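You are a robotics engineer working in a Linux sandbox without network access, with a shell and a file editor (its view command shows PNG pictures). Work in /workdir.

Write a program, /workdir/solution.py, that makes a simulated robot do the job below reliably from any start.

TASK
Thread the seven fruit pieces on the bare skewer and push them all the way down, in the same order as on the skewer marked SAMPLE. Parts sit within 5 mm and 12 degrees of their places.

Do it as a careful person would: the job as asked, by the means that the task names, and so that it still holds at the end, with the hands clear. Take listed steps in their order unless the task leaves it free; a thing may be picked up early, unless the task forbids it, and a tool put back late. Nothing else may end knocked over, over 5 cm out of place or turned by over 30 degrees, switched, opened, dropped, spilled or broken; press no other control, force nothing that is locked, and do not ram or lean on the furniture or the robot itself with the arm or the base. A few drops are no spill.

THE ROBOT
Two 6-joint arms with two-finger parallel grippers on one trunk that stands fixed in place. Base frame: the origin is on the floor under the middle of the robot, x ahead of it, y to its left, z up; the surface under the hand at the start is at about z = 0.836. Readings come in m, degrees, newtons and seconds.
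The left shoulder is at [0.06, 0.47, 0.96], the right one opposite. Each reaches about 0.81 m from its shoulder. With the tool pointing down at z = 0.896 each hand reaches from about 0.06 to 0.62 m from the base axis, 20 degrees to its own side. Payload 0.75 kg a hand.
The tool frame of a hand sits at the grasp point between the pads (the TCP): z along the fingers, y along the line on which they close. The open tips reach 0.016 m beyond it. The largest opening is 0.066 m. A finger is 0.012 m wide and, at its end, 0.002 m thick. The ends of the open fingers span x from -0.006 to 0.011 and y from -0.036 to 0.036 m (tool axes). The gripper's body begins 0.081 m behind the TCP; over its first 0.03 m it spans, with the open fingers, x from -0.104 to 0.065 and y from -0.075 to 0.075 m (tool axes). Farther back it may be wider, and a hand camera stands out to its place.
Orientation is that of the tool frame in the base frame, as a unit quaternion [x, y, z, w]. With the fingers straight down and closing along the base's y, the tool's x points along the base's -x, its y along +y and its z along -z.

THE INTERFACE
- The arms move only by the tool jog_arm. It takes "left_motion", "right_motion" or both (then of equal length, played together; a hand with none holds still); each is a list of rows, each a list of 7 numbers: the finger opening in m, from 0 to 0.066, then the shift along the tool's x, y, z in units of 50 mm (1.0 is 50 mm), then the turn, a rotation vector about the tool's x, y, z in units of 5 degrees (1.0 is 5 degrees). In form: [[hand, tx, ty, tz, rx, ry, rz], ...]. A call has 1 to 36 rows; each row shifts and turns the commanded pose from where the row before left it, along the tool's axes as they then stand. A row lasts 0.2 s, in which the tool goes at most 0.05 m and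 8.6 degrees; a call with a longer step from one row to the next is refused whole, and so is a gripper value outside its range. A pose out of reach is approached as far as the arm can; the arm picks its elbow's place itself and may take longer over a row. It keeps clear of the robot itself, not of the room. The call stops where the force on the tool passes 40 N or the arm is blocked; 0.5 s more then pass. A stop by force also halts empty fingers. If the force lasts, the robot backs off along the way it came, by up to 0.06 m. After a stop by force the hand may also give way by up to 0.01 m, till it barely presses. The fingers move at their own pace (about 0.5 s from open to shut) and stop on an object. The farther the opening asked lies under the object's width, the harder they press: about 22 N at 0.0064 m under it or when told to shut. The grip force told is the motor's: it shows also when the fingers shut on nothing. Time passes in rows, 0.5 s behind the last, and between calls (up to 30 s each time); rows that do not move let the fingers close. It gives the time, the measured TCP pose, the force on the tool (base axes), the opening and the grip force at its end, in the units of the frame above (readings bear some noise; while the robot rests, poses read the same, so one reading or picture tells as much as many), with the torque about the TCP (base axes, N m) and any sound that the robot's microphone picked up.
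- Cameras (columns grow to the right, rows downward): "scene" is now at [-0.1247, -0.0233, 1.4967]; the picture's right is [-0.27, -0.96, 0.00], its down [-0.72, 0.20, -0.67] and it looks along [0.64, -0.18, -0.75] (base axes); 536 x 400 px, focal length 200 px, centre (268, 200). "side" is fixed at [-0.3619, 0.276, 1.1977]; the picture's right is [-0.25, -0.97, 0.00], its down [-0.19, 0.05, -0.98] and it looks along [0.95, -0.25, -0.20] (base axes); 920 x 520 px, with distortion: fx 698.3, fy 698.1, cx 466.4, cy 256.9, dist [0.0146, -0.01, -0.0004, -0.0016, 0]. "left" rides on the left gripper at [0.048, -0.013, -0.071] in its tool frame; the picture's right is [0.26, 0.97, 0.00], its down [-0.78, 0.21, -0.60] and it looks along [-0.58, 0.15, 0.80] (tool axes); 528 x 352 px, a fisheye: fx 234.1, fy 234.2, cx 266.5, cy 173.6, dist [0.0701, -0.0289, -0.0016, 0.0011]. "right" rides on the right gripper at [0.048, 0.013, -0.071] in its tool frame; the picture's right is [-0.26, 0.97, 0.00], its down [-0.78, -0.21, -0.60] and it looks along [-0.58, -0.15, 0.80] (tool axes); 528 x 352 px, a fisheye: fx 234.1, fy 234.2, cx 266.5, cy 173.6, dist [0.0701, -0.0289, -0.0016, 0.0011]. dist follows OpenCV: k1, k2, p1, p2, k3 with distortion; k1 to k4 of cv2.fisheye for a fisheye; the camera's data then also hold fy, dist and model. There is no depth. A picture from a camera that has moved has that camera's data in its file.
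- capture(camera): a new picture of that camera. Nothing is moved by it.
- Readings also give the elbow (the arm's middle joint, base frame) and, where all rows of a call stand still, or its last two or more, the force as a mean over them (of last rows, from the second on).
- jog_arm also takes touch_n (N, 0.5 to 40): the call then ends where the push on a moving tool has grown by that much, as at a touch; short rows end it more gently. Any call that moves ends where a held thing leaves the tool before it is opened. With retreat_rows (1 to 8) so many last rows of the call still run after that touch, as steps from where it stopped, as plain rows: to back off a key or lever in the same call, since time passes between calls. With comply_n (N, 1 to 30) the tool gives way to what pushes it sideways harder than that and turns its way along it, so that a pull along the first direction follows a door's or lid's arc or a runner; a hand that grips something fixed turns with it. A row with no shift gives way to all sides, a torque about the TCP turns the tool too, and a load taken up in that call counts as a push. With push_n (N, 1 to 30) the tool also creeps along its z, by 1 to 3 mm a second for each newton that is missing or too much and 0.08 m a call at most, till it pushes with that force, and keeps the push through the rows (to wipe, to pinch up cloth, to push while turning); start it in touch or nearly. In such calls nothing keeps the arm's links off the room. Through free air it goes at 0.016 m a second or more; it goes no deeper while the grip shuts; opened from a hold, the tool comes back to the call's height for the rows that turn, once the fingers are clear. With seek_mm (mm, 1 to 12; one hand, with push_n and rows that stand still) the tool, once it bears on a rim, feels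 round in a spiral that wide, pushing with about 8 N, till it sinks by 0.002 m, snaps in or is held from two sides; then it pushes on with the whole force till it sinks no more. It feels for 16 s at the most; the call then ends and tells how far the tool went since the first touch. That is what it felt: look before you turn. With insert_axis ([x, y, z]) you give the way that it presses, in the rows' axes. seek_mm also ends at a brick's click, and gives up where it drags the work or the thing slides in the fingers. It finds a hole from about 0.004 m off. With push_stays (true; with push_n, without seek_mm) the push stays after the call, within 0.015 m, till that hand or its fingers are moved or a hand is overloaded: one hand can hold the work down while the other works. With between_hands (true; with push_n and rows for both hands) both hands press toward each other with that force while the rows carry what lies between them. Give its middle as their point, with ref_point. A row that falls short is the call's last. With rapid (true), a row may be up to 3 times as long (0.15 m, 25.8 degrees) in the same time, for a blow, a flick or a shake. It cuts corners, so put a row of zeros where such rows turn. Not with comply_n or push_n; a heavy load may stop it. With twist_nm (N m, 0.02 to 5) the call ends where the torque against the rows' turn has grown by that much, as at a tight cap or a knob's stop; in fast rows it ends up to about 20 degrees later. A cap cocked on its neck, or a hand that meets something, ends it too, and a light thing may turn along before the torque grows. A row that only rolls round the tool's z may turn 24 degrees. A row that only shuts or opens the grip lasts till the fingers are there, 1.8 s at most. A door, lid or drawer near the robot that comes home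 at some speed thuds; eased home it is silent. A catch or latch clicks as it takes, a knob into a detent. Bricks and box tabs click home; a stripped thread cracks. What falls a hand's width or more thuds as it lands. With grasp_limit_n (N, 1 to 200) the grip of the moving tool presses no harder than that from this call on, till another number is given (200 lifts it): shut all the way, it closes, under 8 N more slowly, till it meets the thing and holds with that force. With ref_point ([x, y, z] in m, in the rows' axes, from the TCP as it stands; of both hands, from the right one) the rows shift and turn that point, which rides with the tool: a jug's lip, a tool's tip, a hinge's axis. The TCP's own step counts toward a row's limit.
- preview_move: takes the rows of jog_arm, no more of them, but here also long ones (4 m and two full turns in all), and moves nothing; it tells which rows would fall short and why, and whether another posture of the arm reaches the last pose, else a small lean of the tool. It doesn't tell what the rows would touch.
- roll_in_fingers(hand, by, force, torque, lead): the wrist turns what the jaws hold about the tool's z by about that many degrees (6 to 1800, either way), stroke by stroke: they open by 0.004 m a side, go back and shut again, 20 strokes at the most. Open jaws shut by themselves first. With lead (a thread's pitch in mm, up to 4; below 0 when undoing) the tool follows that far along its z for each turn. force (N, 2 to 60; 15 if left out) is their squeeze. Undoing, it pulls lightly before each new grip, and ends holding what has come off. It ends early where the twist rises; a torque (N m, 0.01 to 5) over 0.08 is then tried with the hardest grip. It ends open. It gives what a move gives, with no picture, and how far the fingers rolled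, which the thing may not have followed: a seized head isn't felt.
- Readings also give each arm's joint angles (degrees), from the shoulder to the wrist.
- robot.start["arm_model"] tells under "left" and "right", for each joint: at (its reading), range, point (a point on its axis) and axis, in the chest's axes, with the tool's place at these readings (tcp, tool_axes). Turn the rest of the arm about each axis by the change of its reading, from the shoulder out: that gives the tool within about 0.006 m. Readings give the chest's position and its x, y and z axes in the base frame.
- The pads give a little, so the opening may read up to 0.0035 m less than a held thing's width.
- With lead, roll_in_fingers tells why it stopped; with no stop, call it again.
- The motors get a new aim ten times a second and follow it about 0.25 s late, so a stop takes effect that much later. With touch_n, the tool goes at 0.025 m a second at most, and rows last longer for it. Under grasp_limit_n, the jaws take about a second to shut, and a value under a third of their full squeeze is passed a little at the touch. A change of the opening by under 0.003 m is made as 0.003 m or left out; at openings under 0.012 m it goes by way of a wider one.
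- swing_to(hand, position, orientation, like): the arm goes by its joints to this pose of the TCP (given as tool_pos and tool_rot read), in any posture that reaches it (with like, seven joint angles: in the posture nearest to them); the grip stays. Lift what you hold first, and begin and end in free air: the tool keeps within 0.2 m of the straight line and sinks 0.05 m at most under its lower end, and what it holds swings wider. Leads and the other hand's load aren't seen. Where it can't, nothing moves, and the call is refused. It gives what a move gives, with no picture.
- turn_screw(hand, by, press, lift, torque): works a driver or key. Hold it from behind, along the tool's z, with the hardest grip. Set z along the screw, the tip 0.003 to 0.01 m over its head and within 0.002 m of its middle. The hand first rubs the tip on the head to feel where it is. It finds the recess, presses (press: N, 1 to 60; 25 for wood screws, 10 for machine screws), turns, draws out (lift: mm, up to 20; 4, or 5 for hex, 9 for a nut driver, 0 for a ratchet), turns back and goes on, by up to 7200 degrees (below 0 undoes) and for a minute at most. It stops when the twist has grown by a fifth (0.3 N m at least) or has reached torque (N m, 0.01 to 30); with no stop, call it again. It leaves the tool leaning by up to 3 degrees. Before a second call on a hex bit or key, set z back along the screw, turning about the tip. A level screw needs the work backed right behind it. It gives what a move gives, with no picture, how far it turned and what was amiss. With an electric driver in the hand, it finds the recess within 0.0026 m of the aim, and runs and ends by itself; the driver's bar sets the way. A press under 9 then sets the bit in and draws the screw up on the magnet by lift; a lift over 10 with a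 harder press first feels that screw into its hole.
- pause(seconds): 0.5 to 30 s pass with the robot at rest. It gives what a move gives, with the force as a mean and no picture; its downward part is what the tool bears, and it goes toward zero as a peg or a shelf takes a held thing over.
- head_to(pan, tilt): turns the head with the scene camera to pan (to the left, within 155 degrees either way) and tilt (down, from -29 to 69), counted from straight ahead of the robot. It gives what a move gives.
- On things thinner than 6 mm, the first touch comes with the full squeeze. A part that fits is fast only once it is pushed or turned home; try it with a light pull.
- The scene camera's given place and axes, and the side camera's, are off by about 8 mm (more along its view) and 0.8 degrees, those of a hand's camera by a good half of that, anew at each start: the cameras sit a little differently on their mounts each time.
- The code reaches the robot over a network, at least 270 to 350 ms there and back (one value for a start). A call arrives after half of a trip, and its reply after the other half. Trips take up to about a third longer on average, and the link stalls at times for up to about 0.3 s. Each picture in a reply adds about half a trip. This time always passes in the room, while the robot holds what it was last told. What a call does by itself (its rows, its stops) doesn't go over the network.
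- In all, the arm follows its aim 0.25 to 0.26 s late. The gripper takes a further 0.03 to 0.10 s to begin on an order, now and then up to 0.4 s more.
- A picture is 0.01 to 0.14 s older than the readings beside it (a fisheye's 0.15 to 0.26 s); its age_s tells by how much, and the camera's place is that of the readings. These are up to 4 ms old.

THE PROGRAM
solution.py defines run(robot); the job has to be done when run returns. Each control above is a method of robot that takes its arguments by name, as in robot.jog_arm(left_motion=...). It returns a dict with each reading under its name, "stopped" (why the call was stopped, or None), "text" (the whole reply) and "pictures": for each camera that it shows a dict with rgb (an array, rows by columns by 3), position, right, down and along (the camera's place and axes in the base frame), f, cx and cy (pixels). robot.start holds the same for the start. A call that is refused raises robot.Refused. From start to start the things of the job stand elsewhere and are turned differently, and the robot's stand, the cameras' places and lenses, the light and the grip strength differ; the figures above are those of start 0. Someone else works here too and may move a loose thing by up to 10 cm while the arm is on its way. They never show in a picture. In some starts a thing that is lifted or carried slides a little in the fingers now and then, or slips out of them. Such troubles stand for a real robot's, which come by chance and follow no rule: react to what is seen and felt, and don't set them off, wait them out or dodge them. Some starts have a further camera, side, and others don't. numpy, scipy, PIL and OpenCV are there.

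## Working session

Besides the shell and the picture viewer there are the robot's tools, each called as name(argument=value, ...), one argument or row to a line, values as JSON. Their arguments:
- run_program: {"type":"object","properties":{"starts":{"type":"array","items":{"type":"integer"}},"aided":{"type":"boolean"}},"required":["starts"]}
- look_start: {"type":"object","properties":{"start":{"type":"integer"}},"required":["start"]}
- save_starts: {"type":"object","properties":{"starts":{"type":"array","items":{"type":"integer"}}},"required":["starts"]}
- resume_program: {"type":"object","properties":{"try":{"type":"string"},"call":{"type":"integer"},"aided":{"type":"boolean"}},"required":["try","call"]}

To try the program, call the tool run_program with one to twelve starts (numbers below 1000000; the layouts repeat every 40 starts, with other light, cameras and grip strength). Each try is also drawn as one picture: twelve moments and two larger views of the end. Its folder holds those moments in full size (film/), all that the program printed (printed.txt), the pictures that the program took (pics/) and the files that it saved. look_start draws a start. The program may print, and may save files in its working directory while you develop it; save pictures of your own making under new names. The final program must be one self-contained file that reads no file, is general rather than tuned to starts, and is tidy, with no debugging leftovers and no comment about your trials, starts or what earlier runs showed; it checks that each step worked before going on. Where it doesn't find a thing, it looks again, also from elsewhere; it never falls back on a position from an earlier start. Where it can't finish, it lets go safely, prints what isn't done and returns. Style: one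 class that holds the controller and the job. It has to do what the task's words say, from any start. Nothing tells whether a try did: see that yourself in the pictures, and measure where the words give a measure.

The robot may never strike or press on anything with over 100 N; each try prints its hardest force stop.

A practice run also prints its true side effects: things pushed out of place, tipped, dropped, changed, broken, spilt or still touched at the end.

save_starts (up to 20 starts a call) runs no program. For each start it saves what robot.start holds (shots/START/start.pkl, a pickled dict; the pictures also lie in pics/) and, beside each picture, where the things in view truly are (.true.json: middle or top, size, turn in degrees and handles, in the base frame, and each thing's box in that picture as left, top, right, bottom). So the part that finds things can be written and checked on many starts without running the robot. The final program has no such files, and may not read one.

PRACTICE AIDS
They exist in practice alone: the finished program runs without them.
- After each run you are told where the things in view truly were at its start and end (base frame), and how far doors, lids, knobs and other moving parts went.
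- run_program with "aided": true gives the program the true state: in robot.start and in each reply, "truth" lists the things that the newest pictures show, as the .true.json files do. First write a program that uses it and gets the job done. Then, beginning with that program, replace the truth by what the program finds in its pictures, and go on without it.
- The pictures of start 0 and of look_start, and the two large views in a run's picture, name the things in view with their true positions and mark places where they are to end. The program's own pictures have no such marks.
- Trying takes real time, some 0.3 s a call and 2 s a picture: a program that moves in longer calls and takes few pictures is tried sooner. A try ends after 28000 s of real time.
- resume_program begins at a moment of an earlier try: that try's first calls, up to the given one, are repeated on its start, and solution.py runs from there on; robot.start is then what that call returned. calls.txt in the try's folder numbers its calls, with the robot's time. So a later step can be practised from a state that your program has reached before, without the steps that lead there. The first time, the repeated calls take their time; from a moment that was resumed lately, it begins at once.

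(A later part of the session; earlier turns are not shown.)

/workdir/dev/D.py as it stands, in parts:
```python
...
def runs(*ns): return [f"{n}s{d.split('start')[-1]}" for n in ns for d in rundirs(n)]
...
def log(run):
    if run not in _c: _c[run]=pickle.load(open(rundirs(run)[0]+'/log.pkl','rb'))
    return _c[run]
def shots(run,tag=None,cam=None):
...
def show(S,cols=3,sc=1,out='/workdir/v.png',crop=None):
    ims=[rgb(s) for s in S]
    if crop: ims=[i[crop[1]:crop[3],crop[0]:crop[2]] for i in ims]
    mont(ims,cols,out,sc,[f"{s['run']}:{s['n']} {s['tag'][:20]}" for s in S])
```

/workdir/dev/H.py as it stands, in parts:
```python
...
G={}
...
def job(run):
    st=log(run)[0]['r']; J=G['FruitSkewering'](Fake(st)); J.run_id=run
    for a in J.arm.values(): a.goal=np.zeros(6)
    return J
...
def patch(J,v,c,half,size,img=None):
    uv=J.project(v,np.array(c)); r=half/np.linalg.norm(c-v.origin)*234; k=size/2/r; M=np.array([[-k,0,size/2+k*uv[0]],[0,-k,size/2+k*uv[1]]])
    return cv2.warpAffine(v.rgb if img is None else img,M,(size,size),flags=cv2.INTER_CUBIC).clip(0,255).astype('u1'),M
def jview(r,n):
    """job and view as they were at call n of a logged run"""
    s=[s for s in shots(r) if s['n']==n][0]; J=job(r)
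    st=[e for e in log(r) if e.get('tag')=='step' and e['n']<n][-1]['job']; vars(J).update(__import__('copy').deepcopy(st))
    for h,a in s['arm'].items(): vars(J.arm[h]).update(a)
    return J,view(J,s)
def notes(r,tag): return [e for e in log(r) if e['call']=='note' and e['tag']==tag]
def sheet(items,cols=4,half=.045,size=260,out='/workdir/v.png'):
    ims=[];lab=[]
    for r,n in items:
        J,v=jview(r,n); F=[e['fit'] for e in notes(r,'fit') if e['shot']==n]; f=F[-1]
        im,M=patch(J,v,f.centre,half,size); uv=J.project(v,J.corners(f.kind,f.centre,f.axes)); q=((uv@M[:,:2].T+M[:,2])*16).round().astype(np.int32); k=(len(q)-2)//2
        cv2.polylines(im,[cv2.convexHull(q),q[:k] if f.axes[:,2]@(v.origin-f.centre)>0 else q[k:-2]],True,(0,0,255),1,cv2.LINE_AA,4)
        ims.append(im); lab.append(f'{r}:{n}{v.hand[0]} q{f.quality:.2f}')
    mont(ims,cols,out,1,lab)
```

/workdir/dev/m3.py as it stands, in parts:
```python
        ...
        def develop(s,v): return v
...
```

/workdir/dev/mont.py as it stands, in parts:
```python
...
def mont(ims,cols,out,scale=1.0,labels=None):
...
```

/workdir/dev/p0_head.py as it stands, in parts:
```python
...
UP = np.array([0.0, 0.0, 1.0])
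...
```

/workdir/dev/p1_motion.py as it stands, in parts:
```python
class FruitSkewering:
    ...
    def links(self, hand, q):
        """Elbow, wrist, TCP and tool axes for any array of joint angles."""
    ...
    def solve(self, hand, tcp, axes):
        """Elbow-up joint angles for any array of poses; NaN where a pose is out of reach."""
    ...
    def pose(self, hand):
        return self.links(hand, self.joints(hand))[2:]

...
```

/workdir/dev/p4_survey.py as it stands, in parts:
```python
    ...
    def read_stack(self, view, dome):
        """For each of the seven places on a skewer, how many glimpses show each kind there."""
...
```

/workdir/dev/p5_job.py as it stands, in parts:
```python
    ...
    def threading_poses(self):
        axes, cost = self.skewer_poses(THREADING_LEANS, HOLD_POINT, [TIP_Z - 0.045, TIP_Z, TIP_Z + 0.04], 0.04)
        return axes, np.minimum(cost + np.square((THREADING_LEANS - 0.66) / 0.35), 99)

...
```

run_program(
  starts=[20,5,25,18,19,32,38,7],
  aided=true,
)

```text
start 20: the program ran to its end; ended at 873 s after 403 calls; force stops 0; side effects: none; picture: runs/021_start20/film.png
truly, at the start (base frame, m): pineapple half with the bare skewer middle [0.44, -0.18, 0.955], turned -90.0 degrees; pineapple wedge middle [0.425, -0.072, 0.858], turned 5.0 degrees; watermelon cube middle [0.319, 0.091, 0.854], turned -161.0 degrees; banana slice middle [0.385, 0.177, 0.85], turned -13.0 degrees; pineapple wedge middle [0.327, -0.133, 0.849], turned 149.0 degrees; honeydew cube middle [0.417, 0.059, 0.858], turned 21.0 degrees; watermelon cube middle [0.31, -0.001, 0.85], turned -51.0 degrees; pineapple wedge middle [0.516, 0.038, 0.858], turned 90.0 degrees; small white fruit board middle [0.43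, 0.025, 0.844], turned -90.0 degrees; sample fruit skewer middle [0.438, -0.428, 0.955], turned -95.0 degrees; measuring jug middle [0.645, -0.165, 0.913], turned -110.0 degrees; kitchen scale tare button middle [0.574, -0.415, 0.859], slid to -0.0 (shut 0.0, open 0.002); ice lolly mould middle [0.617, 0.105, 0.888], turned -90.0 degrees; lolly stick middle [0.624, -0.052, 0.844], turned -89.0 degrees; ice lolly mould middle [0.617, 0.165, 0.888], turned -90.0 degrees; lolly stick middle [0.627, -0.037, 0.844], turned -91.0 degrees
truly, at the end (base frame, m): pineapple half with the bare skewer middle [0.44, -0.18, 0.955], turned -90.0 degrees; pineapple wedge middle [0.44, -0.179, 0.976], turned 125.0 degrees; watermelon cube middle [0.44, -0.18, 1.014], turned -159.0 degrees; banana slice middle [0.44, -0.18, 0.953], turned -39.0 degrees; pineapple wedge middle [0.44, -0.179, 0.995], turned 127.0 degrees; honeydew cube middle [0.417, 0.059, 0.858], turned 21.0 degrees; watermelon cube middle [0.44, -0.18, 0.934], turned -37.0 degrees; pineapple wedge middle [0.44, -0.179, 0.915], turned 134.0 degrees; sample fruit skewer middle [0.438, -0.428, 0.955], turned -95.0 degrees; kitchen scale tare button middle [0.574, -0.415, 0.859], slid to -0.0 (shut 0.0, open 0.002); measuring jug middle [0.645, -0.165, 0.913], turned -110.0 degrees; small white fruit board middle [0.43, 0.025, 0.844], turned -90.0 degrees; kitchen scale middle [0.66, -0.36, 0.849], turned -90.0 degrees; lolly stick middle [0.624, -0.052, 0.844], turned -89.0 degrees; lolly stick middle [0.627, -0.037, 0.844], turned -91.0 degrees; lolly stick middle [0.624, -0.022, 0.844], turned -89.0 degrees
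truly, parts that move: kitchen scale tare button slides from 0 (shut) to 2 (open) mm: -0 at the start, -0 to -0 on the way, -0 at the end; dial turns from 0 (shut) to 355 (open) degrees: 0 at the start, 0 to 0 on the way, 0 at the end; blender speed dial turns from 0 (shut) to 120 (open) degrees: 0 at the start, 0 to 0 on the way, 0 at the end
Setback: the banana is not seen in the fingers.
Setback: the pineapple is not seen in the fingers.
Setback: the pineapple is not seen in the fingers.
Setback: no pineapple where one was seen.
Setback: no way to grasp the pineapple.
Setback: no way to grasp the pineapple.
Setback: no way to grasp the pineapple.
Setback: no way to grasp the pineapple.
Setback: no way to grasp the pineapple.
no way to grasp the pineapple

start 5: the program ran to its end; ended at 1117 s after 521 calls; force stops 0; side effects: kebab pine0 is still touched; picture: runs/021_start5/film.png
truly, at the start (base frame, m): pineapple half with the bare skewer middle [0.44, -0.13, 0.955], turned -90.0 degrees; pineapple wedge middle [0.325, -0.025, 0.852], turned 137.0 degrees; watermelon cube middle [0.402, 0.211, 0.85], turned 95.0 degrees; banana slice middle [0.439, -0.007, 0.858], turned 122.0 degrees; pineapple wedge middle [0.346, -0.123, 0.85], turned 80.0 degrees; honeydew cube middle [0.377, 0.047, 0.858], turned 149.0 degrees; watermelon cube middle [0.46, 0.168, 0.858], turned -6.0 degrees; pineapple wedge middle [0.317, 0.184, 0.85], turned -141.0 degrees; sample fruit skewer middle [0.418, -0.334, 0.955], turned -93.0 degrees; small white fruit board middle [0.43, 0.075, 0.844], turned -90.0 degrees; measuring jug middle [0.645, -0.115, 0.913], turned -110.0 degrees; kitchen scale tare button middle [0.574, -0.365, 0.859], slid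 to -0.0 (shut 0.0, open 0.002); ice lolly mould middle [0.617, 0.155, 0.888], turned -90.0 degrees; lolly stick middle [0.624, -0.002, 0.844], turned -89.0 degrees; ice lolly mould middle [0.617, 0.215, 0.888], turned -90.0 degrees; lolly stick middle [0.627, 0.013, 0.844], turned -91.0 degrees
truly, at the end (base frame, m): pineapple half with the bare skewer middle [0.44, -0.13, 0.955], turned -90.0 degrees; pineapple wedge middle [0.377, 0.059, 0.862], turned -116.0 degrees; watermelon cube middle [0.44, -0.13, 1.011], turned -130.0 degrees; banana slice middle [0.44, -0.13, 0.954], turned 178.0 degrees; pineapple wedge middle [0.439, -0.129, 0.916], turned 136.0 degrees; honeydew cube middle [0.44, -0.13, 0.992], turned 134.0 degrees; watermelon cube middle [0.44, -0.13, 0.935], turned 144.0 degrees; pineapple wedge middle [0.439, -0.129, 0.973], turned 141.0 degrees; small white fruit board middle [0.43, 0.075, 0.844], turned -90.0 degrees; lolly stick middle [0.623, 0.042, 0.844], turned -91.0 degrees; lolly stick middle [0.625, 0.072, 0.844], turned -90.0 degrees; small dish middle [0.625, 0.035, 0.845], turned -90.0 degrees; lolly stick middle [0.624, 0.027, 0.844], turned -89.0 degrees; lolly stick middle [0.627, 0.057, 0.844], turned -89.0 degrees; lolly stick middle [0.627, 0.013, 0.844], turned -91.0 degrees; lolly stick middle [0.624, -0.002, 0.844], turned -89.0 degrees
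truly, parts that move: kitchen scale tare button slides from 0 (shut) to 2 (open) mm: -0 at the start, -0 to -0 on the way, -0 at the end; dial turns from 0 (shut) to 355 (open) degrees: 0 at the start, 0 to 0 on the way, 0 at the end
ight arm's reach.
Setback: out of the right arm's reach.
Setback: out of the right arm's reach.
Setback: out of the right arm's reach.
Setback: out of the right arm's reach.
Setback: out of the right arm's reach.
Setback: out of the right arm's reach.
Setback: out of the right arm's reach.
Setback: out of the right arm's reach.
Setback: out of the right arm's reach.
Setback: out of the right arm's reach.
Setback: out of the right arm's reach.
Setback: out of the right arm's reach.
Setback: out of the right arm's reach.
Setback: out of the right arm's reach.
Setback: out of the right arm's reach.
Setback: out of the right arm's reach.
Setback: out of the right arm's reach.
Setback: out of the right arm's reach.
Setback: out of the right arm's reach.
Setback: out of the right arm's reach.
Setback: out of the right arm's reach.
Setback: out of the right arm's reach.
Setback: out of the right arm's reach.
Setback: out of the right arm's reach.
Setback: out of the right arm's reach.
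Setback: out of the right arm's reach.
Setback: out of the right arm's reach.
Setback: out of the right arm's reach.
Setback: out of the right arm's reach.
Setback: out of the right arm's reach.
Setback: out of the right arm's reach.
Setback: out of the right arm's reach.
Setback: out of the right arm's reach.
Setback: out of the right arm's reach.
Setback: out of the right arm's reach.
Setback: out of the right arm's reach.
Setback: out of the right arm's reach.
Setback: out of the right arm's reach.
Setback: out of the right arm's reach.
Setback: out of the right arm's reach.
Setback: out of the right arm's reach.
Setback: out of the right arm's reach.
Setback: out of the right arm's reach.
Setback: out of the right arm's reach.
Setback: out of the right arm's reach.
Setback: out of the right arm's reach.
Setback: out of the right arm's reach.
Setback: out of the right arm's reach.
Setback: out of the right arm's reach.
Setback: out of the right arm's reach.
Setback: out of the right arm's reach.
Setback: out of the right arm's reach.
Setback: out of the right arm's reach.
Setback: out of the right arm's reach.
Setback: out of the right arm's reach.
Setback: out of the right arm's reach.
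Setback: out of the right arm's reach.
Setback: out of the right arm's reach.
Setback: out of the right arm's reach.
Setback: out of the right arm's reach.
Setback: out of the right arm's reach.
Setback: out of the right arm's reach.
Not done: only 6 of 7 pieces are on the skewer and pushed down.

start 25: the program ran to its end; ended at 1171 s after 549 calls; force stops 0; side effects: none; picture: runs/021_start25/film.png
truly, at the start (base frame, m): pineapple half with the bare skewer middle [0.49, -0.08, 0.955], turned -90.0 degrees; pineapple wedge middle [0.592, 0.23, 0.85], turned -164.0 degrees; watermelon cube middle [0.484, 0.112, 0.858], turned -33.0 degrees; banana slice middle [0.424, 0.041, 0.858], turned -11.0 degrees; pineapple wedge middle [0.402, 0.206, 0.858], turned 170.0 degrees; honeydew cube middle [0.541, 0.052, 0.858], turned -145.0 degrees; watermelon cube middle [0.365, -0.013, 0.848], turned -18.0 degrees; pineapple wedge middle [0.587, 0.078, 0.851], turned 94.0 degrees; small white fruit board middle [0.48, 0.125, 0.844], turned -90.0 degrees; sample fruit skewer middle [0.48, -0.286, 0.955], turned -92.0 degrees; ice lolly mould middle [0.667, 0.205, 0.888], turned -90.0 degrees; ice lolly mould middle [0.667, 0.265, 0.888], turned -90.0 degrees; ice lolly mould middle [0.667, 0.325, 0.888], turned -90.0 degrees
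truly, at the end (base frame, m): pineapple half with the bare skewer middle [0.49, -0.08, 0.955], turned -90.0 degrees; pineapple wedge middle [0.489, -0.08, 0.915], turned 141.0 degrees; watermelon cube middle [0.49, -0.08, 0.934], turned -39.0 degrees; banana slice middle [0.49, -0.08, 0.953], turned -14.0 degrees; pineapple wedge middle [0.489, -0.08, 0.972], turned 147.0 degrees; honeydew cube middle [0.49, -0.08, 0.991], turned -116.0 degrees; watermelon cube middle [0.49, -0.08, 1.01], turned 131.0 degrees; pineapple wedge middle [0.489, -0.079, 1.03], turned 132.0 degrees; sample fruit skewer middle [0.48, -0.286, 0.955], turned -92.0 degrees; small white fruit board middle [0.478, 0.128, 0.844], turned -90.0 degrees
truly, parts that move: kitchen scale tare button slides from 0 (shut) to 2 (open) mm: -0 at the start, -0 to -0 on the way, -0 at the end; dial turns from 0 (shut) to 355 (open) degrees: 0 at the start, 0 to 0 on the way, 0 at the end; blender speed dial turns from 0 (shut) to 120 (open) degrees: 0 at the start, 0 to 0 on the way, 0 at the end
Setback: the fingers did not get round the pineapple.
Setback: the fingers did not get round the pineapple.
Setback: the pineapple is not seen in the fingers.
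Setback: the pineapple is not seen in the fingers.
All seven pieces are on the skewer and pushed down.

start 18: the program ran to its end; ended at 4148 s after 1724 calls; force stops 0; side effects: none; picture: runs/021_start18/film.png
truly, at the start (base frame, m): pineapple half with the bare skewer middle [0.54, -0.03, 0.955], turned -90.0 degrees; pineapple wedge middle [0.502, 0.324, 0.85], turned -121.0 degrees; watermelon cube middle [0.436, 0.238, 0.857], turned 166.0 degrees; banana slice middle [0.57, 0.311, 0.85], turned -49.0 degrees; pineapple wedge middle [0.414, 0.107, 0.85], turned 103.0 degrees; honeydew cube middle [0.477, 0.081, 0.858], turned 130.0 degrees; watermelon cube middle [0.622, 0.295, 0.85], turned 171.0 degrees; pineapple wedge middle [0.578, 0.172, 0.858], turned -118.0 degrees; sample fruit skewer middle [0.539, -0.227, 0.955], turned -90.0 degrees; small white fruit board middle [0.53, 0.175, 0.844], turned -90.0 degrees
truly, at the end (base frame, m): pineapple half with the bare skewer middle [0.592, -0.046, 0.955], turned -90.0 degrees; pineapple wedge middle [0.466, 0.106, 0.858], turned -58.0 degrees; watermelon cube middle [0.436, 0.236, 0.858], turned 166.0 degrees; banana slice middle [0.592, -0.046, 0.953], turned -51.0 degrees; pineapple wedge middle [0.591, -0.045, 0.915], turned 119.0 degrees; honeydew cube middle [0.53, 0.034, 0.846], turned 90.0 degrees; watermelon cube middle [0.592, -0.046, 0.934], turned -139.0 degrees; pineapple wedge middle [0.507, 0.106, 0.858], turned -59.0 degrees; sample fruit skewer middle [0.539, -0.227, 0.955], turned -90.0 degrees; small white fruit board middle [0.53, 0.171, 0.844], turned -90.0 degrees
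truly, parts that move: kitchen scale tare button slides from 0 (shut) to 2 (open) mm: -0 at the start, -0 to -0 on the way, -0 at the end; dial turns from 0 (shut) to 355 (open) degrees: 0 at the start, 0 to 0 on the way, 0 at the end
Setback: the fingers did not get round the banana.
Setback: the banana is not seen in the fingers.
Setback: the fingers did not get round the pineapple.
Not done: only 3 of 7 pieces are on the skewer and pushed down.

start 19: the program ran to its end; ended at 1256 s after 575 calls; force stops 0; side effects: none; picture: runs/021_start19/film.png
truly, at the start (base frame, m): pineapple half with the bare skewer middle [0.44, -0.13, 0.955], turned -90.0 degrees; pineapple wedge middle [0.323, 0.166, 0.852], turned -126.0 degrees; watermelon cube middle [0.427, 0.216, 0.85], turned 1.0 degrees; banana slice middle [0.397, 0.153, 0.858], turned -170.0 degrees; pineapple wedge middle [0.359, 0.217, 0.85], turned 173.0 degrees; honeydew cube middle [0.323, 0.101, 0.854], turned -35.0 degrees; watermelon cube middle [0.546, 0.025, 0.852], turned 61.0 degrees; pineapple wedge middle [0.366, 0.03, 0.858], turned -20.0 degrees; sample fruit skewer middle [0.388, -0.281, 0.955], turned -88.0 degrees; small white fruit board middle [0.43, 0.075, 0.844], turned -90.0 degrees; ice lolly mould middle [0.617, 0.155, 0.888], turned -90.0 degrees; measuring jug middle [0.645, -0.115, 0.913], turned -110.0 degrees; ice lolly mould middle [0.617, 0.215, 0.888], turned -90.0 degrees; ice lolly mould middle [0.617, 0.275, 0.888], turned -90.0 degrees; lolly stick middle [0.624, -0.002, 0.844], turned -89.0 degrees; lolly stick middle [0.627, 0.013, 0.844], turned -91.0 degrees
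truly, at the end (base frame, m): pineapple half with the bare skewer middle [0.44, -0.13, 0.955], turned -90.0 degrees; pineapple wedge middle [0.44, -0.129, 0.916], turned 159.0 degrees; watermelon cube middle [0.441, -0.13, 0.935], turned 157.0 degrees; banana slice middle [0.441, -0.13, 0.954], turned 158.0 degrees; pineapple wedge middle [0.441, -0.131, 1.031], turned -44.0 degrees; honeydew cube middle [0.44, -0.13, 0.992], turned 143.0 degrees; watermelon cube middle [0.44, -0.13, 1.012], turned 56.0 degrees; pineapple wedge middle [0.441, -0.13, 0.973], turned -35.0 degrees; sample fruit skewer middle [0.388, -0.281, 0.955], turned -88.0 degrees; small white fruit board middle [0.429, 0.079, 0.844], turned -91.0 degrees; kitchen scale tare button middle [0.574, -0.365, 0.859], slid to -0.0 (shut 0.0, open 0.002); ice lolly mould middle [0.617, 0.275, 0.888], turned -90.0 degrees; ice lolly mould middle [0.617, 0.215, 0.888], turned -90.0 degrees; pineapple chunk middle [0.612, 0.437, 0.859], turned -42.0 degrees
truly, parts that move: kitchen scale tare button slides from 0 (shut) to 2 (open) mm: -0 at the start, -0 to -0 on the way, -0 at the end; dial turns from 0 (shut) to 355 (open) degrees: 0 at the start, 0 to 0 on the way, 0 at the end; blender speed dial turns from 0 (shut) to 120 (open) degrees: 0 at the start, 0 to 0 on the way, 0 at the end
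Setback: the left arm stopped: stopped in row 36 (left hand): the held thing left the tool; the commanded pose is now the measured one.
Setback: the honeydew turned in the fingers.
Setback: the honeydew turned in the fingers.
Setback: the honeydew turned in the fingers.
Setback: the honeydew turned in the fingers.
Setback: the left arm stopped: stopped in row 1 (right hand): the held thing left the tool; the commanded pose is now the measured one.
All seven pieces are on the skewer and pushed down.

start 32: the program ran to its end; ended at 1193 s after 558 calls; force stops 0; side effects: none; picture: runs/021_start32/film.png
truly, at the start (base frame, m): pineapple half with the bare skewer middle [0.461, -0.081, 0.955], turned -88.0 degrees; pineapple wedge middle [0.542, 0.126, 0.847], turned 88.0 degrees; watermelon cube middle [0.386, 0.233, 0.855], turned -21.0 degrees; banana slice middle [0.42, 0.044, 0.858], turned -69.0 degrees; pineapple wedge middle [0.53, 0.019, 0.851], turned -175.0 degrees; honeydew cube middle [0.38, 0.125, 0.858], turned 9.0 degrees; watermelon cube middle [0.372, 0.281, 0.85], turned 18.0 degrees; pineapple wedge middle [0.535, 0.244, 0.85], turned -132.0 degrees; small white fruit board middle [0.43, 0.125, 0.844], turned -90.0 degrees; ice lolly mould middle [0.617, 0.205, 0.888], turned -90.0 degrees; ice lolly mould middle [0.617, 0.265, 0.888], turned -90.0 degrees; ice lolly mould middle [0.617, 0.325, 0.888], turned -90.0 degrees; sample fruit skewer middle [0.443, -0.282, 0.955], turned -91.0 degrees; lolly mould stand middle [0.64, 0.265, 0.863], turned -90.0 degrees; ice lolly mould middle [0.663, 0.205, 0.888], turned -90.0 degrees; ice lolly mould middle [0.663, 0.265, 0.888], turned -90.0 degrees
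truly, at the end (base frame, m): pineapple half with the bare skewer middle [0.461, -0.093, 0.955], turned -88.0 degrees; pineapple wedge middle [0.461, -0.092, 1.03], turned 142.0 degrees; watermelon cube middle [0.461, -0.093, 1.011], turned -136.0 degrees; banana slice middle [0.461, -0.093, 0.954], turned -42.0 degrees; pineapple wedge middle [0.461, -0.093, 0.973], turned -166.0 degrees; honeydew cube middle [0.461, -0.093, 0.992], turned -22.0 degrees; watermelon cube middle [0.461, -0.093, 0.935], turned -35.0 degrees; pineapple wedge middle [0.461, -0.092, 0.916], turned 146.0 degrees; sample fruit skewer middle [0.443, -0.282, 0.955], turned -91.0 degrees; small white fruit board middle [0.429, 0.124, 0.844], turned -90.0 degrees; kitchen scale tare button middle [0.574, -0.315, 0.859], slid to -0.0 (shut 0.0, open 0.002); ice lolly mould middle [0.617, 0.325, 0.888], turned -90.0 degrees; ice lolly mould middle [0.617, 0.265, 0.888], turned -90.0 degrees; dial middle [0.62, -0.44, 0.888], turned to 0.0 degrees (shut 0.0, open 355.0)
truly, parts that move: kitchen scale tare button slides from 0 (shut) to 2 (open) mm: -0 at the start, -0 to -0 on the way, -0 at the end; dial turns from 0 (shut) to 355 (open) degrees: 0 at the start, 0 to 0 on the way, 0 at the end; blender speed dial turns from 0 (shut) to 120 (open) degrees: 0 at the start, 0 to 0 on the way, 0 at the end
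Setback: the sample could not be read.
Setback: the left arm fell short.
Setback: the left arm fell short.
Setback: the fingers did not get round the honeydew.
All seven pieces are on the skewer and pushed down.

start 38: the program ran to its end; ended at 654 s after 303 calls; force stops 0; side effects: none; picture: runs/021_start38/film.png
truly, at the start (base frame, m): pineapple half with the bare skewer middle [0.456, -0.168, 0.955], turned -90.0 degrees; pineapple wedge middle [0.375, 0.074, 0.858], turned 94.0 degrees; watermelon cube middle [0.366, -0.083, 0.853], turned -90.0 degrees; banana slice middle [0.339, -0.127, 0.847], turned -11.0 degrees; pineapple wedge middle [0.458, -0.03, 0.858], turned 55.0 degrees; honeydew cube middle [0.474, 0.12, 0.858], turned 144.0 degrees; watermelon cube middle [0.415, 0.135, 0.854], turned 92.0 degrees; pineapple wedge middle [0.543, 0.026, 0.847], turned 92.0 degrees; sample fruit skewer middle [0.398, -0.332, 0.955], turned -90.0 degrees; small white fruit board middle [0.43, 0.025, 0.844], turned -90.0 degrees; measuring jug middle [0.645, -0.165, 0.913], turned -110.0 degrees; ice lolly mould middle [0.617, 0.105, 0.888], turned -90.0 degrees; lolly stick middle [0.624, -0.052, 0.844], turned -89.0 degrees; ice lolly mould middle [0.617, 0.165, 0.888], turned -90.0 degrees; lolly stick middle [0.627, -0.037, 0.844], turned -91.0 degrees; lolly stick middle [0.624, -0.022, 0.844], turned -89.0 degrees
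truly, at the end (base frame, m): pineapple half with the bare skewer middle [0.457, -0.168, 0.955], turned -90.0 degrees; pineapple wedge middle [0.456, -0.168, 0.972], turned 144.0 degrees; watermelon cube middle [0.457, -0.168, 0.934], turned 47.0 degrees; banana slice middle [0.457, -0.168, 0.953], turned 138.0 degrees; pineapple wedge middle [0.456, -0.168, 0.915], turned 134.0 degrees; honeydew cube middle [0.457, -0.168, 0.991], turned 141.0 degrees; watermelon cube middle [0.416, 0.138, 0.854], turned 90.0 degrees; pineapple wedge middle [0.539, 0.026, 0.847], turned 93.0 degrees; small white fruit board middle [0.427, 0.026, 0.844], turned -90.0 degrees; ice lolly mould middle [0.617, 0.105, 0.888], turned -90.0 degrees; ice lolly mould middle [0.617, 0.165, 0.888], turned -90.0 degrees; ice lolly mould middle [0.617, 0.225, 0.888], turned -90.0 degrees; lolly mould stand middle [0.64, 0.165, 0.863], turned -90.0 degrees; lolly stick middle [0.617, 0.008, 0.844], turned -103.0 degrees; lolly stick middle [0.615, -0.007, 0.844], turned -103.0 degrees; lolly stick middle [0.609, -0.02, 0.844], turned -104.0 degrees
truly, parts that move: kitchen scale tare button slides from 0 (shut) to 2 (open) mm: -0 at the start, -0 to -0 on the way, -0 at the end; dial turns from 0 (shut) to 355 (open) degrees: 0 at the start, 0 to 0 on the way, 0 at the end
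ight arm's reach.
Setback: out of the right arm's reach.
Setback: out of the right arm's reach.
Setback: out of the right arm's reach.
Setback: out of the right arm's reach.
Setback: out of the right arm's reach.
Setback: out of the right arm's reach.
Setback: out of the right arm's reach.
Setback: out of the right arm's reach.
Setback: out of the right arm's reach.
Setback: out of the right arm's reach.
Setback: out of the right arm's reach.
Setback: out of the right arm's reach.
Setback: out of the right arm's reach.
Setback: out of the right arm's reach.
Setback: out of the right arm's reach.
Setback: out of the right arm's reach.
Setback: out of the right arm's reach.
Setback: out of the right arm's reach.
Setback: out of the right arm's reach.
Setback: out of the right arm's reach.
Setback: out of the right arm's reach.
Setback: out of the right arm's reach.
Setback: out of the right arm's reach.
Setback: out of the right arm's reach.
Setback: out of the right arm's reach.
Setback: out of the right arm's reach.
Setback: out of the right arm's reach.
Setback: out of the right arm's reach.
Setback: out of the right arm's reach.
Setback: out of the right arm's reach.
Setback: out of the right arm's reach.
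Setback: out of the right arm's reach.
Setback: out of the right arm's reach.
Setback: out of the right arm's reach.
Setback: out of the right arm's reach.
Setback: out of the right arm's reach.
Setback: out of the right arm's reach.
Setback: out of the right arm's reach.
Setback: out of the right arm's reach.
Setback: out of the right arm's reach.
Setback: out of the right arm's reach.
Setback: out of the right arm's reach.
Setback: out of the right arm's reach.
Setback: out of the right arm's reach.
Setback: out of the right arm's reach.
Setback: out of the right arm's reach.
Setback: out of the right arm's reach.
Setback: out of the right arm's reach.
Setback: out of the right arm's reach.
Setback: out of the right arm's reach.
Setback: out of the right arm's reach.
Setback: out of the right arm's reach.
Setback: out of the right arm's reach.
Setback: out of the right arm's reach.
Setback: out of the right arm's reach.
Setback: out of the right arm's reach.
Setback: out of the right arm's reach.
Setback: out of the right arm's reach.
Setback: out of the right arm's reach.
Setback: out of the right arm's reach.
Setback: out of the right arm's reach.
Setback: out of the right arm's reach.
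Not done: only 5 of 7 pieces are on the skewer and pushed down.

start 7: the program ran to its end; ended at 876 s after 435 calls; force stops 0; side effects: none; picture: runs/021_start7/film.png
truly, at the start (base frame, m): pineapple half with the bare skewer middle [0.44, -0.03, 0.955], turned -90.0 degrees; pineapple wedge middle [0.405, 0.063, 0.854], turned -86.0 degrees; watermelon cube middle [0.426, 0.173, 0.858], turned 123.0 degrees; banana slice middle [0.322, 0.218, 0.852], turned -85.0 degrees; pineapple wedge middle [0.34, 0.059, 0.85], turned -47.0 degrees; honeydew cube middle [0.498, 0.328, 0.85], turned -118.0 degrees; watermelon cube middle [0.459, 0.099, 0.858], turned 35.0 degrees; pineapple wedge middle [0.342, 0.319, 0.85], turned -51.0 degrees; small white fruit board middle [0.43, 0.175, 0.844], turned -90.0 degrees; sample fruit skewer middle [0.439, -0.221, 0.955], turned -90.0 degrees; ice lolly mould middle [0.617, 0.255, 0.888], turned -90.0 degrees; ice lolly mould middle [0.617, 0.315, 0.888], turned -90.0 degrees; lolly stick middle [0.625, 0.172, 0.844], turned -90.0 degrees; lolly stick middle [0.624, 0.142, 0.844], turned -91.0 degrees; lolly stick middle [0.627, 0.157, 0.844], turned -89.0 degrees; lolly stick middle [0.624, 0.127, 0.844], turned -89.0 degrees
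truly, at the end (base frame, m): pineapple half with the bare skewer middle [0.44, -0.031, 0.955], turned -90.0 degrees; pineapple wedge middle [0.441, -0.031, 0.973], turned -36.0 degrees; watermelon cube middle [0.44, -0.03, 1.011], turned 139.0 degrees; banana slice middle [0.44, -0.031, 0.954], turned -66.0 degrees; pineapple wedge middle [0.441, -0.031, 0.916], turned -20.0 degrees; honeydew cube middle [0.44, -0.03, 0.992], turned -35.0 degrees; watermelon cube middle [0.44, -0.031, 0.935], turned 52.0 degrees; pineapple wedge middle [0.439, -0.03, 1.03], turned 150.0 degrees; sample fruit skewer middle [0.439, -0.221, 0.955], turned -90.0 degrees; small white fruit board middle [0.431, 0.174, 0.844], turned -90.0 degrees; ice lolly mould middle [0.617, 0.315, 0.888], turned -90.0 degrees; ice lolly mould middle [0.617, 0.375, 0.888], turned -90.0 degrees; dial middle [0.62, -0.39, 0.888], turned to 0.0 degrees (shut 0.0, open 355.0); ice lolly mould middle [0.617, 0.255, 0.888], turned -90.0 degrees; kitchen scale tare button middle [0.574, -0.265, 0.859], slid to -0.0 (shut 0.0, open 0.002)
truly, parts that move: kitchen scale tare button slides from 0 (shut) to 2 (open) mm: -0 at the start, -0 to -0 on the way, -0 at the end; dial turns from 0 (shut) to 355 (open) degrees: 0 at the start, 0 to 0 on the way, 0 at the end
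Setback: out of the right arm's reach.
All seven pieces are on the skewer and pushed down.
```

```bash
cd /workdir/dev; python3 L.py 21s20 > l20; grep -n " n4 " l20 | cut -c1-200 | head -6; grep "not seen" l20 | cut -c1-260; python3 -c "
from H import *
j=notes('21s20','step')[1]['job']; print(j['order'],[(p.kind[:2],p.centre,round(p.quality,2)) for p in j['pieces']])
"; echo; python3 L.py 21s5 | tail -2 | cut -c1-300;  python3 L.py 21s38 | tail -2 | cut -c1-300; python3 L.py 21s7 | grep reach | cut -c1-300; python3 L.py 21s18 | grep " n3 " | sed -n '1,7p' | cut -c1-180
```

```text
15:--219 n4  |222r q1.07 t19 Gr25/58 |224r q1.09 t20 Gr25/60.. |227r q0.96 t20[-1.9 -0.3 1.0]. |229r q0.97 t19[0.8 0.1 -0.2] w32 |232r q1.00 t15[0.8 -1.3 -0.9]
16:--232 n4 .. |239r q1.01 t6[-0.0 -2.3 0.2] |240l q0.79 t6 z1090 s0.53 s0.31 A[-0.9 1.4]. |242r q1.03 t7[-0.2 -2.5 0.8] |243l q0.77 t6 z1090 s0.51 s0.30 A[-0.6 0.4] |245r q1.05 t7[-0.3 -2.5 0.6] |246
17:--250 n4 .. |257r q0.98 t3 w40
--139 n2 .. |146r q0.69 t1[-0.1 -2.1 0.3] |147l q0.62 t1 z1092 s0.53 s0.23 A[-1.1 2.2]. |149r q0.72 t1[0.1 -2.1 -0.1] |150l q0.64 t2 z1090 s0.52 s0.24 A[-0.7 0.2] |152r q0.69 t1[-0.0 -1.6 -0.0] |153l q0.51 t1 z1074 A[0.0 -0.2] |155r q0.34 t2[0.9 -2.5 -0.5] !!t
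--183 n3 .. |191r q1.11 t2[-0.4 -0.3 3.3] |192l q0.93 t3 z1092 s0.41 s0.25 A[2.1 0.7]. |194r q1.13 t2[-0.5 -0.3 3.3] |195l q0.97 t3 z1091 s0.40 s0.24 A[0.4 -0.2] |197r q1.15 t2[-0.5 -0.5 3.6] |198l q0.94 t2 z1071 A[0.4 -1.2] |200r q0.31 t3[-0.2 -2.2 4.5] !!the
--232 n4 .. |239r q1.01 t6[-0.0 -2.3 0.2] |240l q0.79 t6 z1090 s0.53 s0.31 A[-0.9 1.4]. |242r q1.03 t7[-0.2 -2.5 0.8] |243l q0.77 t6 z1090 s0.51 s0.30 A[-0.6 0.4] |245r q1.05 t7[-0.3 -2.5 0.6] |246l q0.68 t6 z1073 A[0.7 -0.5] |248r q0.56 t7[-0.1 -3.3 -0.2] !!t
['pineapple', 'watermelon', 'banana', 'pineapple', 'pineapple', 'watermelon', 'pineapple'] [('wa', array([ 0.306, -0.   ,  0.851]), np.float64(8.94)), ('wa', array([0.314, 0.092, 0.855]), np.float64(8.62)), ('pi', array([0.512, 0.039, 0.858]), np.float64(3.18)), ('pi', array([ 0.42 , -0.072,  0.857]), np.float64(2.25)), ('pi', array([ 0.322, -0.132,  0.85 ]), np.float64(1.55)), ('ba', array([0.38 , 0.179, 0.851]), np.float64(2.84))]

--369 n6 .. w55
--375 n6  |377r q1.29 t4 Gr50/-14 |379r q1.39 t1 Gr45/-14.. |382r q1.28 t1[-1.1 1.1 -0.1] w32 !!out of the right arm's reach w32 w32 w32 w32 w32 w32 w32 w32 w32 w32 w32 w32 w32 w32 w32 w32 w32 w32 w32 w32 w32 w32 w32 w32 w32 w32 w32 w32 w32 w32 w32 w32 w32 w32 w32 w32 w32 w32 w32 w32 w32 w32 w32 w32
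--272 n4 . |278r q0.97 t1. |280r q0.95 t1 w40
--289 n5  |292r q1.12 t18 Gr40/88 |294r q1.08 t23 Gr35/80... |298r q1.10 t20[-3.0 3.9 0.9]. |300r q1.15 t21[2.9 -4.9 2.6]. |302r q1.16 t18[-4.1 -1.1 -1.8]. !!the fingers did not get round the watermelon
--320 n5  |323r q1.33 t5 Gr50/42 |325r q1.30 t1 Gr50/40.. |328r q1.22 t2[1.1 -1.7 -0.7] w26 !!out of the right arm's reach w26
--1313 n3  |1316l q1.30 t2 Gl25/-30 |1318l q1.30 t0 Gl25/-30... |1322l q1.24 t2[0.2 -0.4 2.0] w31 |1325l q1.10 t2[-1.5 1.2 2.5]
--1325 n3 .. w53
--1331 n3  |1334r q1.30 t4 Gl25/-38 |1337l q1.30 t2 Gl25/-36... |1341l q1.26 t1[-1.8 0.8 0.7]. |1343l q1.27 t1[-0.5 -0.2 -2.8] w30 |1346l q1.08 t4[-1.9 0.5 -1.8]
--1346 n3 .. w51
--1352 n3  |1355r q1.30 t3 Gl10/-126 |1358l q1.37 t2 Gr50/44 |1361r q1.31 t1 Gr45/48... |1365r q1.16 t2[0.5 -0.2 1.0] w31 |1368r q0.90 t3[-2.9 -0.0 -1.2]
--1368 n3 .. w53
--1374 n3  |1376r q1.30 t3 Gl10/-124 |1379l q1.38 t1 Gl10/-124... |1383l q1.28 t2[1.8 1.3 -0.9]. |1385l q1.36 t2[-0.6 0.7 -2.0] w31 |1388l q1.07 t3[-0.2 -0.5 2.3]
```

```bash
cd /workdir/dev; cat > t_o.py <<'EOF'
from H import *
ims=[];lab=[]
for r in sys.argv[1:]:
    st=notes(r,'step'); end=[e for e in st if e['job']['order']][0]
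    for s in shots(r):
        if s['n']>end['n']: break
        J,v=jview(r,s['n']); vars(J).update(end['job']); v=J.develop(v); vo=J.read_stack(v,J.sample)
        if vo.sum()>20:
            c=np.r_[J.sample.centre[:2],.97]; im,M=patch(J,v,c,.085,200); ims.append(im[:,50:150]); lab.append(f"{r[3:]}:{s['n']}{v.hand[0]}"); print(lab[-1],''.join('WHPB'[k] if w.max()>3 else '-' for k,w in zip(vo.argmax(1),vo)),end=' | ')
mont(ims,12,'/workdir/v.png',1,lab)
EOF
python3 t_o.py 21s20 21s32 21s7; echo; cat > t_m.py <<'EOF'
"""when did things move (aided runs)"""
from H import *
r,name=sys.argv[1:3]; last=None
for e in log(r):
    T=[t for t in e.get('r',{}).get('truth') or [] if name in t['name']]
    if T:
        c=T[0]['centre']
        if last is None or np.linalg.norm(np.subtract(c,last[1]))>.0025: print(last and last[0],'->',e['n'],c,T[0]['yaw'],e.get('stack',[''])[1:5])
        last=(e['n'],c)
EOF
python3 t_m.py 21s32 bare; python3 t_m.py 21s38 "small dish"; python3 t_m.py 21s18 bare; python3 L.py 21s32 | grep -n "fell" | cut -c1-200;  python3 L.py 21s19 | grep -n "turned" | cut -c1-200 | head -3
```

```text
20:7r PWW---- | 20:9r PWBPPWP | 20:25r PWBPHWP | 32:11r PWBPPWP | 32:17r PWBP--- | 32:25r --BPHWP | 32:40l PWBPH-- | 32:45r PPWPHWP | 32:49r PWBPHWP | 32:53r PWBPHWP | 32:57r PWBPHWP | 32:63r PWBPPWP | 32:73r PWB---- | 32:77r PWBPHWP | 32:92l PWBPH-- | 7:11r PWBPPWP | 7:13r PWBPPWP | 7:17r PWBPHW- | 7:21r PWBP--- | 7:25r PWBPHWP | 
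None -> 0 [0.461, -0.081, 0.955] -88.0 []
357 -> 358 [0.458, -0.083, 0.955] -90.0 ['glide', 'leave_skewer', 'push_down', 'step']
358 -> 359 [0.462, -0.093, 0.955] -88.0 ['set_fingers', 'leave_skewer', 'push_down', 'step']
None -> 1 [0.625, -0.015, 0.845] -90.0 ['rise_from_start', 'attempt', 'work', 'run']
192 -> 193 [0.625, -0.016, 0.844] -90.0 ['land', 'settle', 'approach', 'pick_up']
194 -> 195 [0.608, -0.028, 0.845] -103.0 ['glide', 'rise_clear', 'recover', 'attempt']
None -> 0 [0.54, -0.03, 0.955] -90.0 []
41 -> 42 [0.592, -0.046, 0.955] -90.0 ['travel', 'move_camera', 'glance', 'view_table']
17:--282 n3  |285r q1.02 t26 Gl40/-4 |289l q0.93 t25 Gl40/-0... !!the left arm fell short
22:--302 n4 .. |309r q0.87 t15[-0.7 -0.6 2.1] |310l q0.77 t15 z1090 s0.41 s0.24 A[-1.0 0.9] !!the honeydew turned in the fingers w29
23:--312 n4 .. |320r q0.88 t16[-0.5 -0.4 1.7] |321l q0.83 t16 z1090 s0.39 s0.25 A[-0.3 0.8] !!the honeydew turned in the fingers w29
24:--323 n4 .. |331r q0.90 t15[-0.5 -0.5 1.7] |332l q0.72 t15 z1090 s0.39 s0.22 A[-0.8 0.9] !!the honeydew turned in the fingers w29
```

View /workdir/v.png

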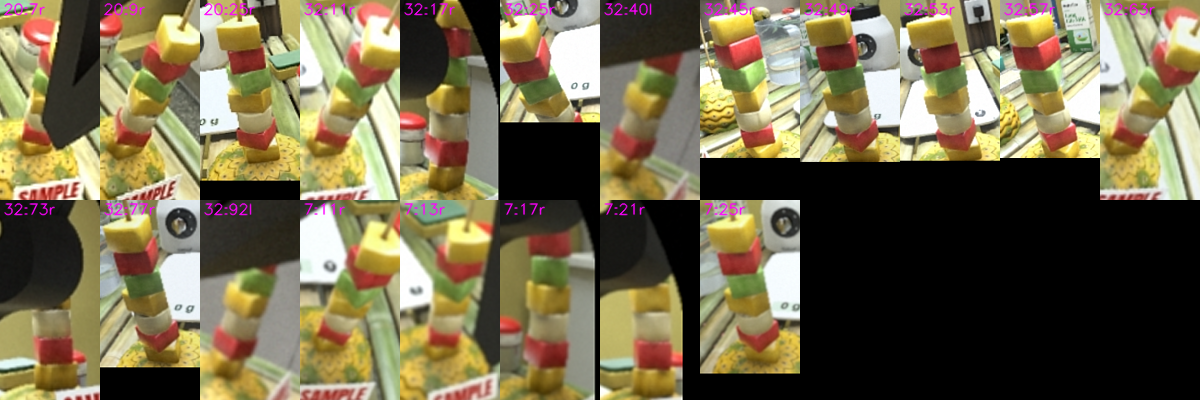

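```bash
cd /workdir/dev; python3 L.py 21s38 180 200 | cut -c1-220; python3 L.py 21s32 335 362 | cut -c1-220; python3 -c "
from H import *
def last(r,n,cam='right'): return [s for s in shots(r,cam=cam) if s['n']<=n][-1]
S=[last('21s38',194,'left'),last('21s38',194),last('21s32',357),last('21s32',293,'left'),last('21s20',200),last('21s19',309)]
show(S,3,.75)
for r,a,b in (('21s32',349,360),('21s32',290,293)):
  J=job(r)
  for e in log(r):
    if a<=e['n']<=b and e['call']=='jog_arm':
        h='left' if 'left_motion' in e['args'] else 'right'; J.arm[h].offset=e['arm'][h]['offset']; J.state=e['r']; print(e['n'],e['stack'][2][:5],(J.pose(h)[0]*1000).round(),((J.links(h,e['arm'][h]['goal'])[2]-J.pose(h)[0])*1000).round(),e['r'][h+'_wrist_force'])
"
```

```text
 w40
--186 n3  |189r q1.25 t14 Gr45/-0 |191r q0.92 t26 Gr45/4... !!the right arm fell short
--198 n3  |200r q1.21 t2 Gr35/4
 |335l q0.65 t2 z1087 s0.41 s0.17 A[-0.8 -2.0]. |337r q0.95 t0[-2.1 -1.2 1.6] |338l q0.73 t1 z1087 s0.37 s0.17 A[-0.2 0.4] |340r q0.92 t0[-2.3 -1.5 1.6] |341l q0.64 t1 z1068 A[-0.2 0.1] |343r q0.94 t1[-2.0 -0.3 1.1] w54
--345 n3 . |351r q0.95 t0 w40
--360 n4 
350 settl [ 452.  -79. 1096.] [ 1.  1. -0.] [0.5, 0.5, 1.3]
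352 push_ [ 451.  -75. 1007.] [  1.  -3. -11.] [-1.8, 0.2, 7.0]
353 push_ [ 451.  -75. 1005.] [  1.  -3. -12.] [-2.5, -1.3, 8.1]
354 push_ [451. -75. 998.] [ 1. -3. -7.] [0.0, -0.4, 5.0]
355 push_ [451. -75. 996.] [ 1. -3. -8.] [-1.5, -1.0, 8.6]
356 push_ [451. -75. 995.] [  1.  -3. -10.] [-1.4, -0.1, 7.4]
357 push_ [451. -75. 994.] [  1.  -3. -13.] [-2.7, -1.7, 9.3]
358 leave [449. -77. 998.] [ 3. -1. 12.] [0.9, 0.9, -7.2]
359 leave [ 449.  -76. 1002.] [ 3. -2.  7.] [-0.5, 2.8, -2.8]
360 rise_ [ 450.  -73. 1108.] [ 2. -5.  2.] [0.5, 0.5, -1.3]
290 settl [551. 119. 862.] [  1.   9. -13.] [-3.7, 0.1, 8.6]
291 settl [552. 119. 860.] [  0.  17. -24.] [-6.3, 1.5, 16.5]
292 settl [550. 121. 858.] [  2.  24. -33.] [-8.3, -0.1, 21.4]
293 rise_ [554. 147. 865.] [ -5. -25.  43.] [-0.5, 0.8, -1.3]
```

View /workdir/v.png

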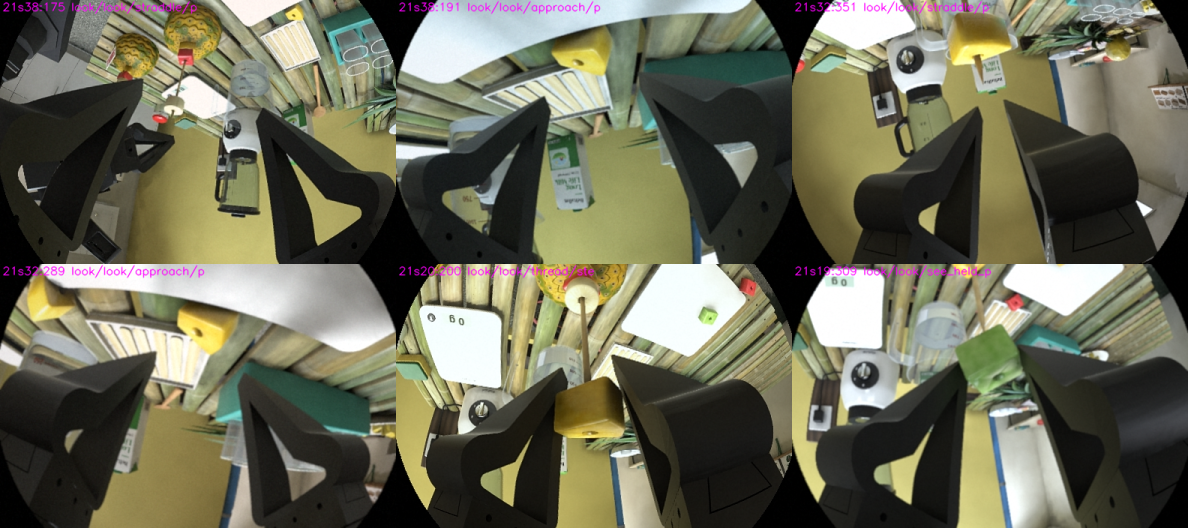

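```bash
cd /workdir/dev; python3 -c "
from H import *
for e in log('21s32'):
    if 351<=e['n']<=360 and e.get('r',{}).get('truth'):
        T=e['r']['truth']; print(e['n'],[(t['centre'],t['yaw'],t['tilt']) for t in T if ('wedge' in t['name'] and t['centre'][2]>.95) or 'bare' in t['name']],e['r'].get('right_grip_width'),e['r'].get('right_grasp_force'))
for r in ('21s5','21s38'):
    e=[e for e in log(r) if e['call']=='jog_arm'][-1]; J=job(r); g=e['arm']['right']['goal']; el,w,p,A=J.links('right',g); a=J.arm['right']
    print(r,np.degrees(g).round(),np.linalg.norm(w-a.shoulder)/(a.upper+a.fore),np.degrees(J.solve('right',p+np.outer([0,.02,.045],UP:=np.array([0,0,1.])),A[None])).round()[:,3:].tolist())
print(np.degrees(a.limits).round().tolist())
j=[e for e in notes('21s18','step') if e['job']['threaded']==3][1]['job']; J=job('21s18'); vars(J).update(j); A,c=J.threading_poses(); print(np.degrees(G['THREADING_LEANS'][c<99]),c[c<99].round(1))
# push statistics
for r in runs(21):
    J=job(r); o=[]; z=[]
    for e in log(r):
        if e['call']=='jog_arm' and 'right_motion' in e['args']:
            if e['stack'][2]=='push_down' or e['stack'][1:3]==['glide','leave_skewer']:
                J.arm['right'].offset=e['arm']['right']['offset']; J.state=e['r']; d=(J.links('right',e['arm']['right']['goal'])[2]-J.pose('right')[0])*1000; z.append(d)
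                if e['stack'][2]=='leave_skewer': o.append(f'{z[0][2]:.0f}/{z[-2][2]:.0f}/{z[-1][2]:.0f}x{len(z)-1}'); z=[]
    print(r,*o)
"
```

```text
351 [([0.461, -0.081, 0.955], -88.0, 0), ([0.46, -0.08, 1.044], 147.0, 2)] None None
352 [([0.461, -0.081, 0.955], -88.0, 0), ([0.46, -0.081, 0.982], -170.0, 5)] 0.0152 0.8
353 [([0.461, -0.081, 0.955], -88.0, 0), ([0.46, -0.081, 0.981], -170.0, 5)] 0.0152 1.2
354 [([0.461, -0.081, 0.955], -88.0, 0), ([0.46, -0.081, 0.974], -171.0, 3)] 0.0155 2.3
355 [([0.461, -0.081, 0.955], -88.0, 0), ([0.46, -0.081, 0.972], -171.0, 3)] 0.0152 1.4
356 [([0.461, -0.081, 0.955], -88.0, 0), ([0.461, -0.081, 0.971], -172.0, 4)] 0.0155 2.7
357 [([0.461, -0.081, 0.955], -88.0, 0), ([0.461, -0.081, 0.971], -173.0, 4)] 0.0152 2.3
358 [([0.458, -0.083, 0.955], -90.0, 0), ([0.457, -0.083, 0.974], -174.0, 5)] 0.0155 2.6
359 [([0.462, -0.093, 0.955], -88.0, 0), ([0.461, -0.093, 0.978], -175.0, 6)] 0.0396 0.0
360 [([0.461, -0.093, 0.955], -88.0, 0), ([0.46, -0.093, 0.979], -175.0, 6)] 0.0396 0.0
21s5 [ 72.  62.  35. -45.  82.  92.] 0.9785499454374668 [[-45.0, 82.0, 92.0], [-45.0, 84.0, 90.0], [nan, nan, nan]]
21s38 [ 56.  60.  35.  17.  54. -31.] 0.978962655018418 [[17.0, 54.0, -31.0], [16.0, 57.0, -29.0], [nan, nan, nan]]
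[[-175.0, 175.0], [-104.0, 70.0], [2.0, 178.0], [-175.0, 175.0], [-105.0, 126.0], [-175.0, 175.0]]
[52. 54. 56. 58. 60.] [0.5 0.7 0.8 1.  1.2]
21s18 -6/-10/4x5 -14/-19/2x8 -13/-16/4x7
21s19 -8/-13/1x5 -11/-13/0x5 -10/-16/0x6 -11/-17/-1x6 -9/-14/-2x4 -14/-19/-3x5 -15/-19/-3x5
21s20 -4/-8/2x5 -2/-7/2x4 -7/-10/1x5 -11/-15/2x5 -9/-14/1x5 -9/-12/1x4
21s25 -9/-10/4x5 -5/-8/7x5 -7/-12/6x6 -3/-8/5x5 -3/-7/6x4 -3/-7/7x5 -1/-6/8x5
21s32 -4/-7/2x4 -7/-10/2x4 -8/-13/3x6 -11/-13/12x6 -13/-23/2x9 -8/-13/1x6 -6/-10/3x4
21s38 -6/-11/3x5 -3/-9/3x4 -6/-11/3x5 -4/-8/3x4 -8/-14/2x6
21s5 -5/-8/1x4 -9/-16/1x7 -9/-12/1x5 -8/-14/2x6 -6/-12/1x5 -6/-10/1x4
21s7 -10/-15/3x7 -5/-8/4x4 -5/-8/3x4 -7/-9/3x4 -6/-9/2x4 -11/-14/3x5 -9/-13/2x5
```

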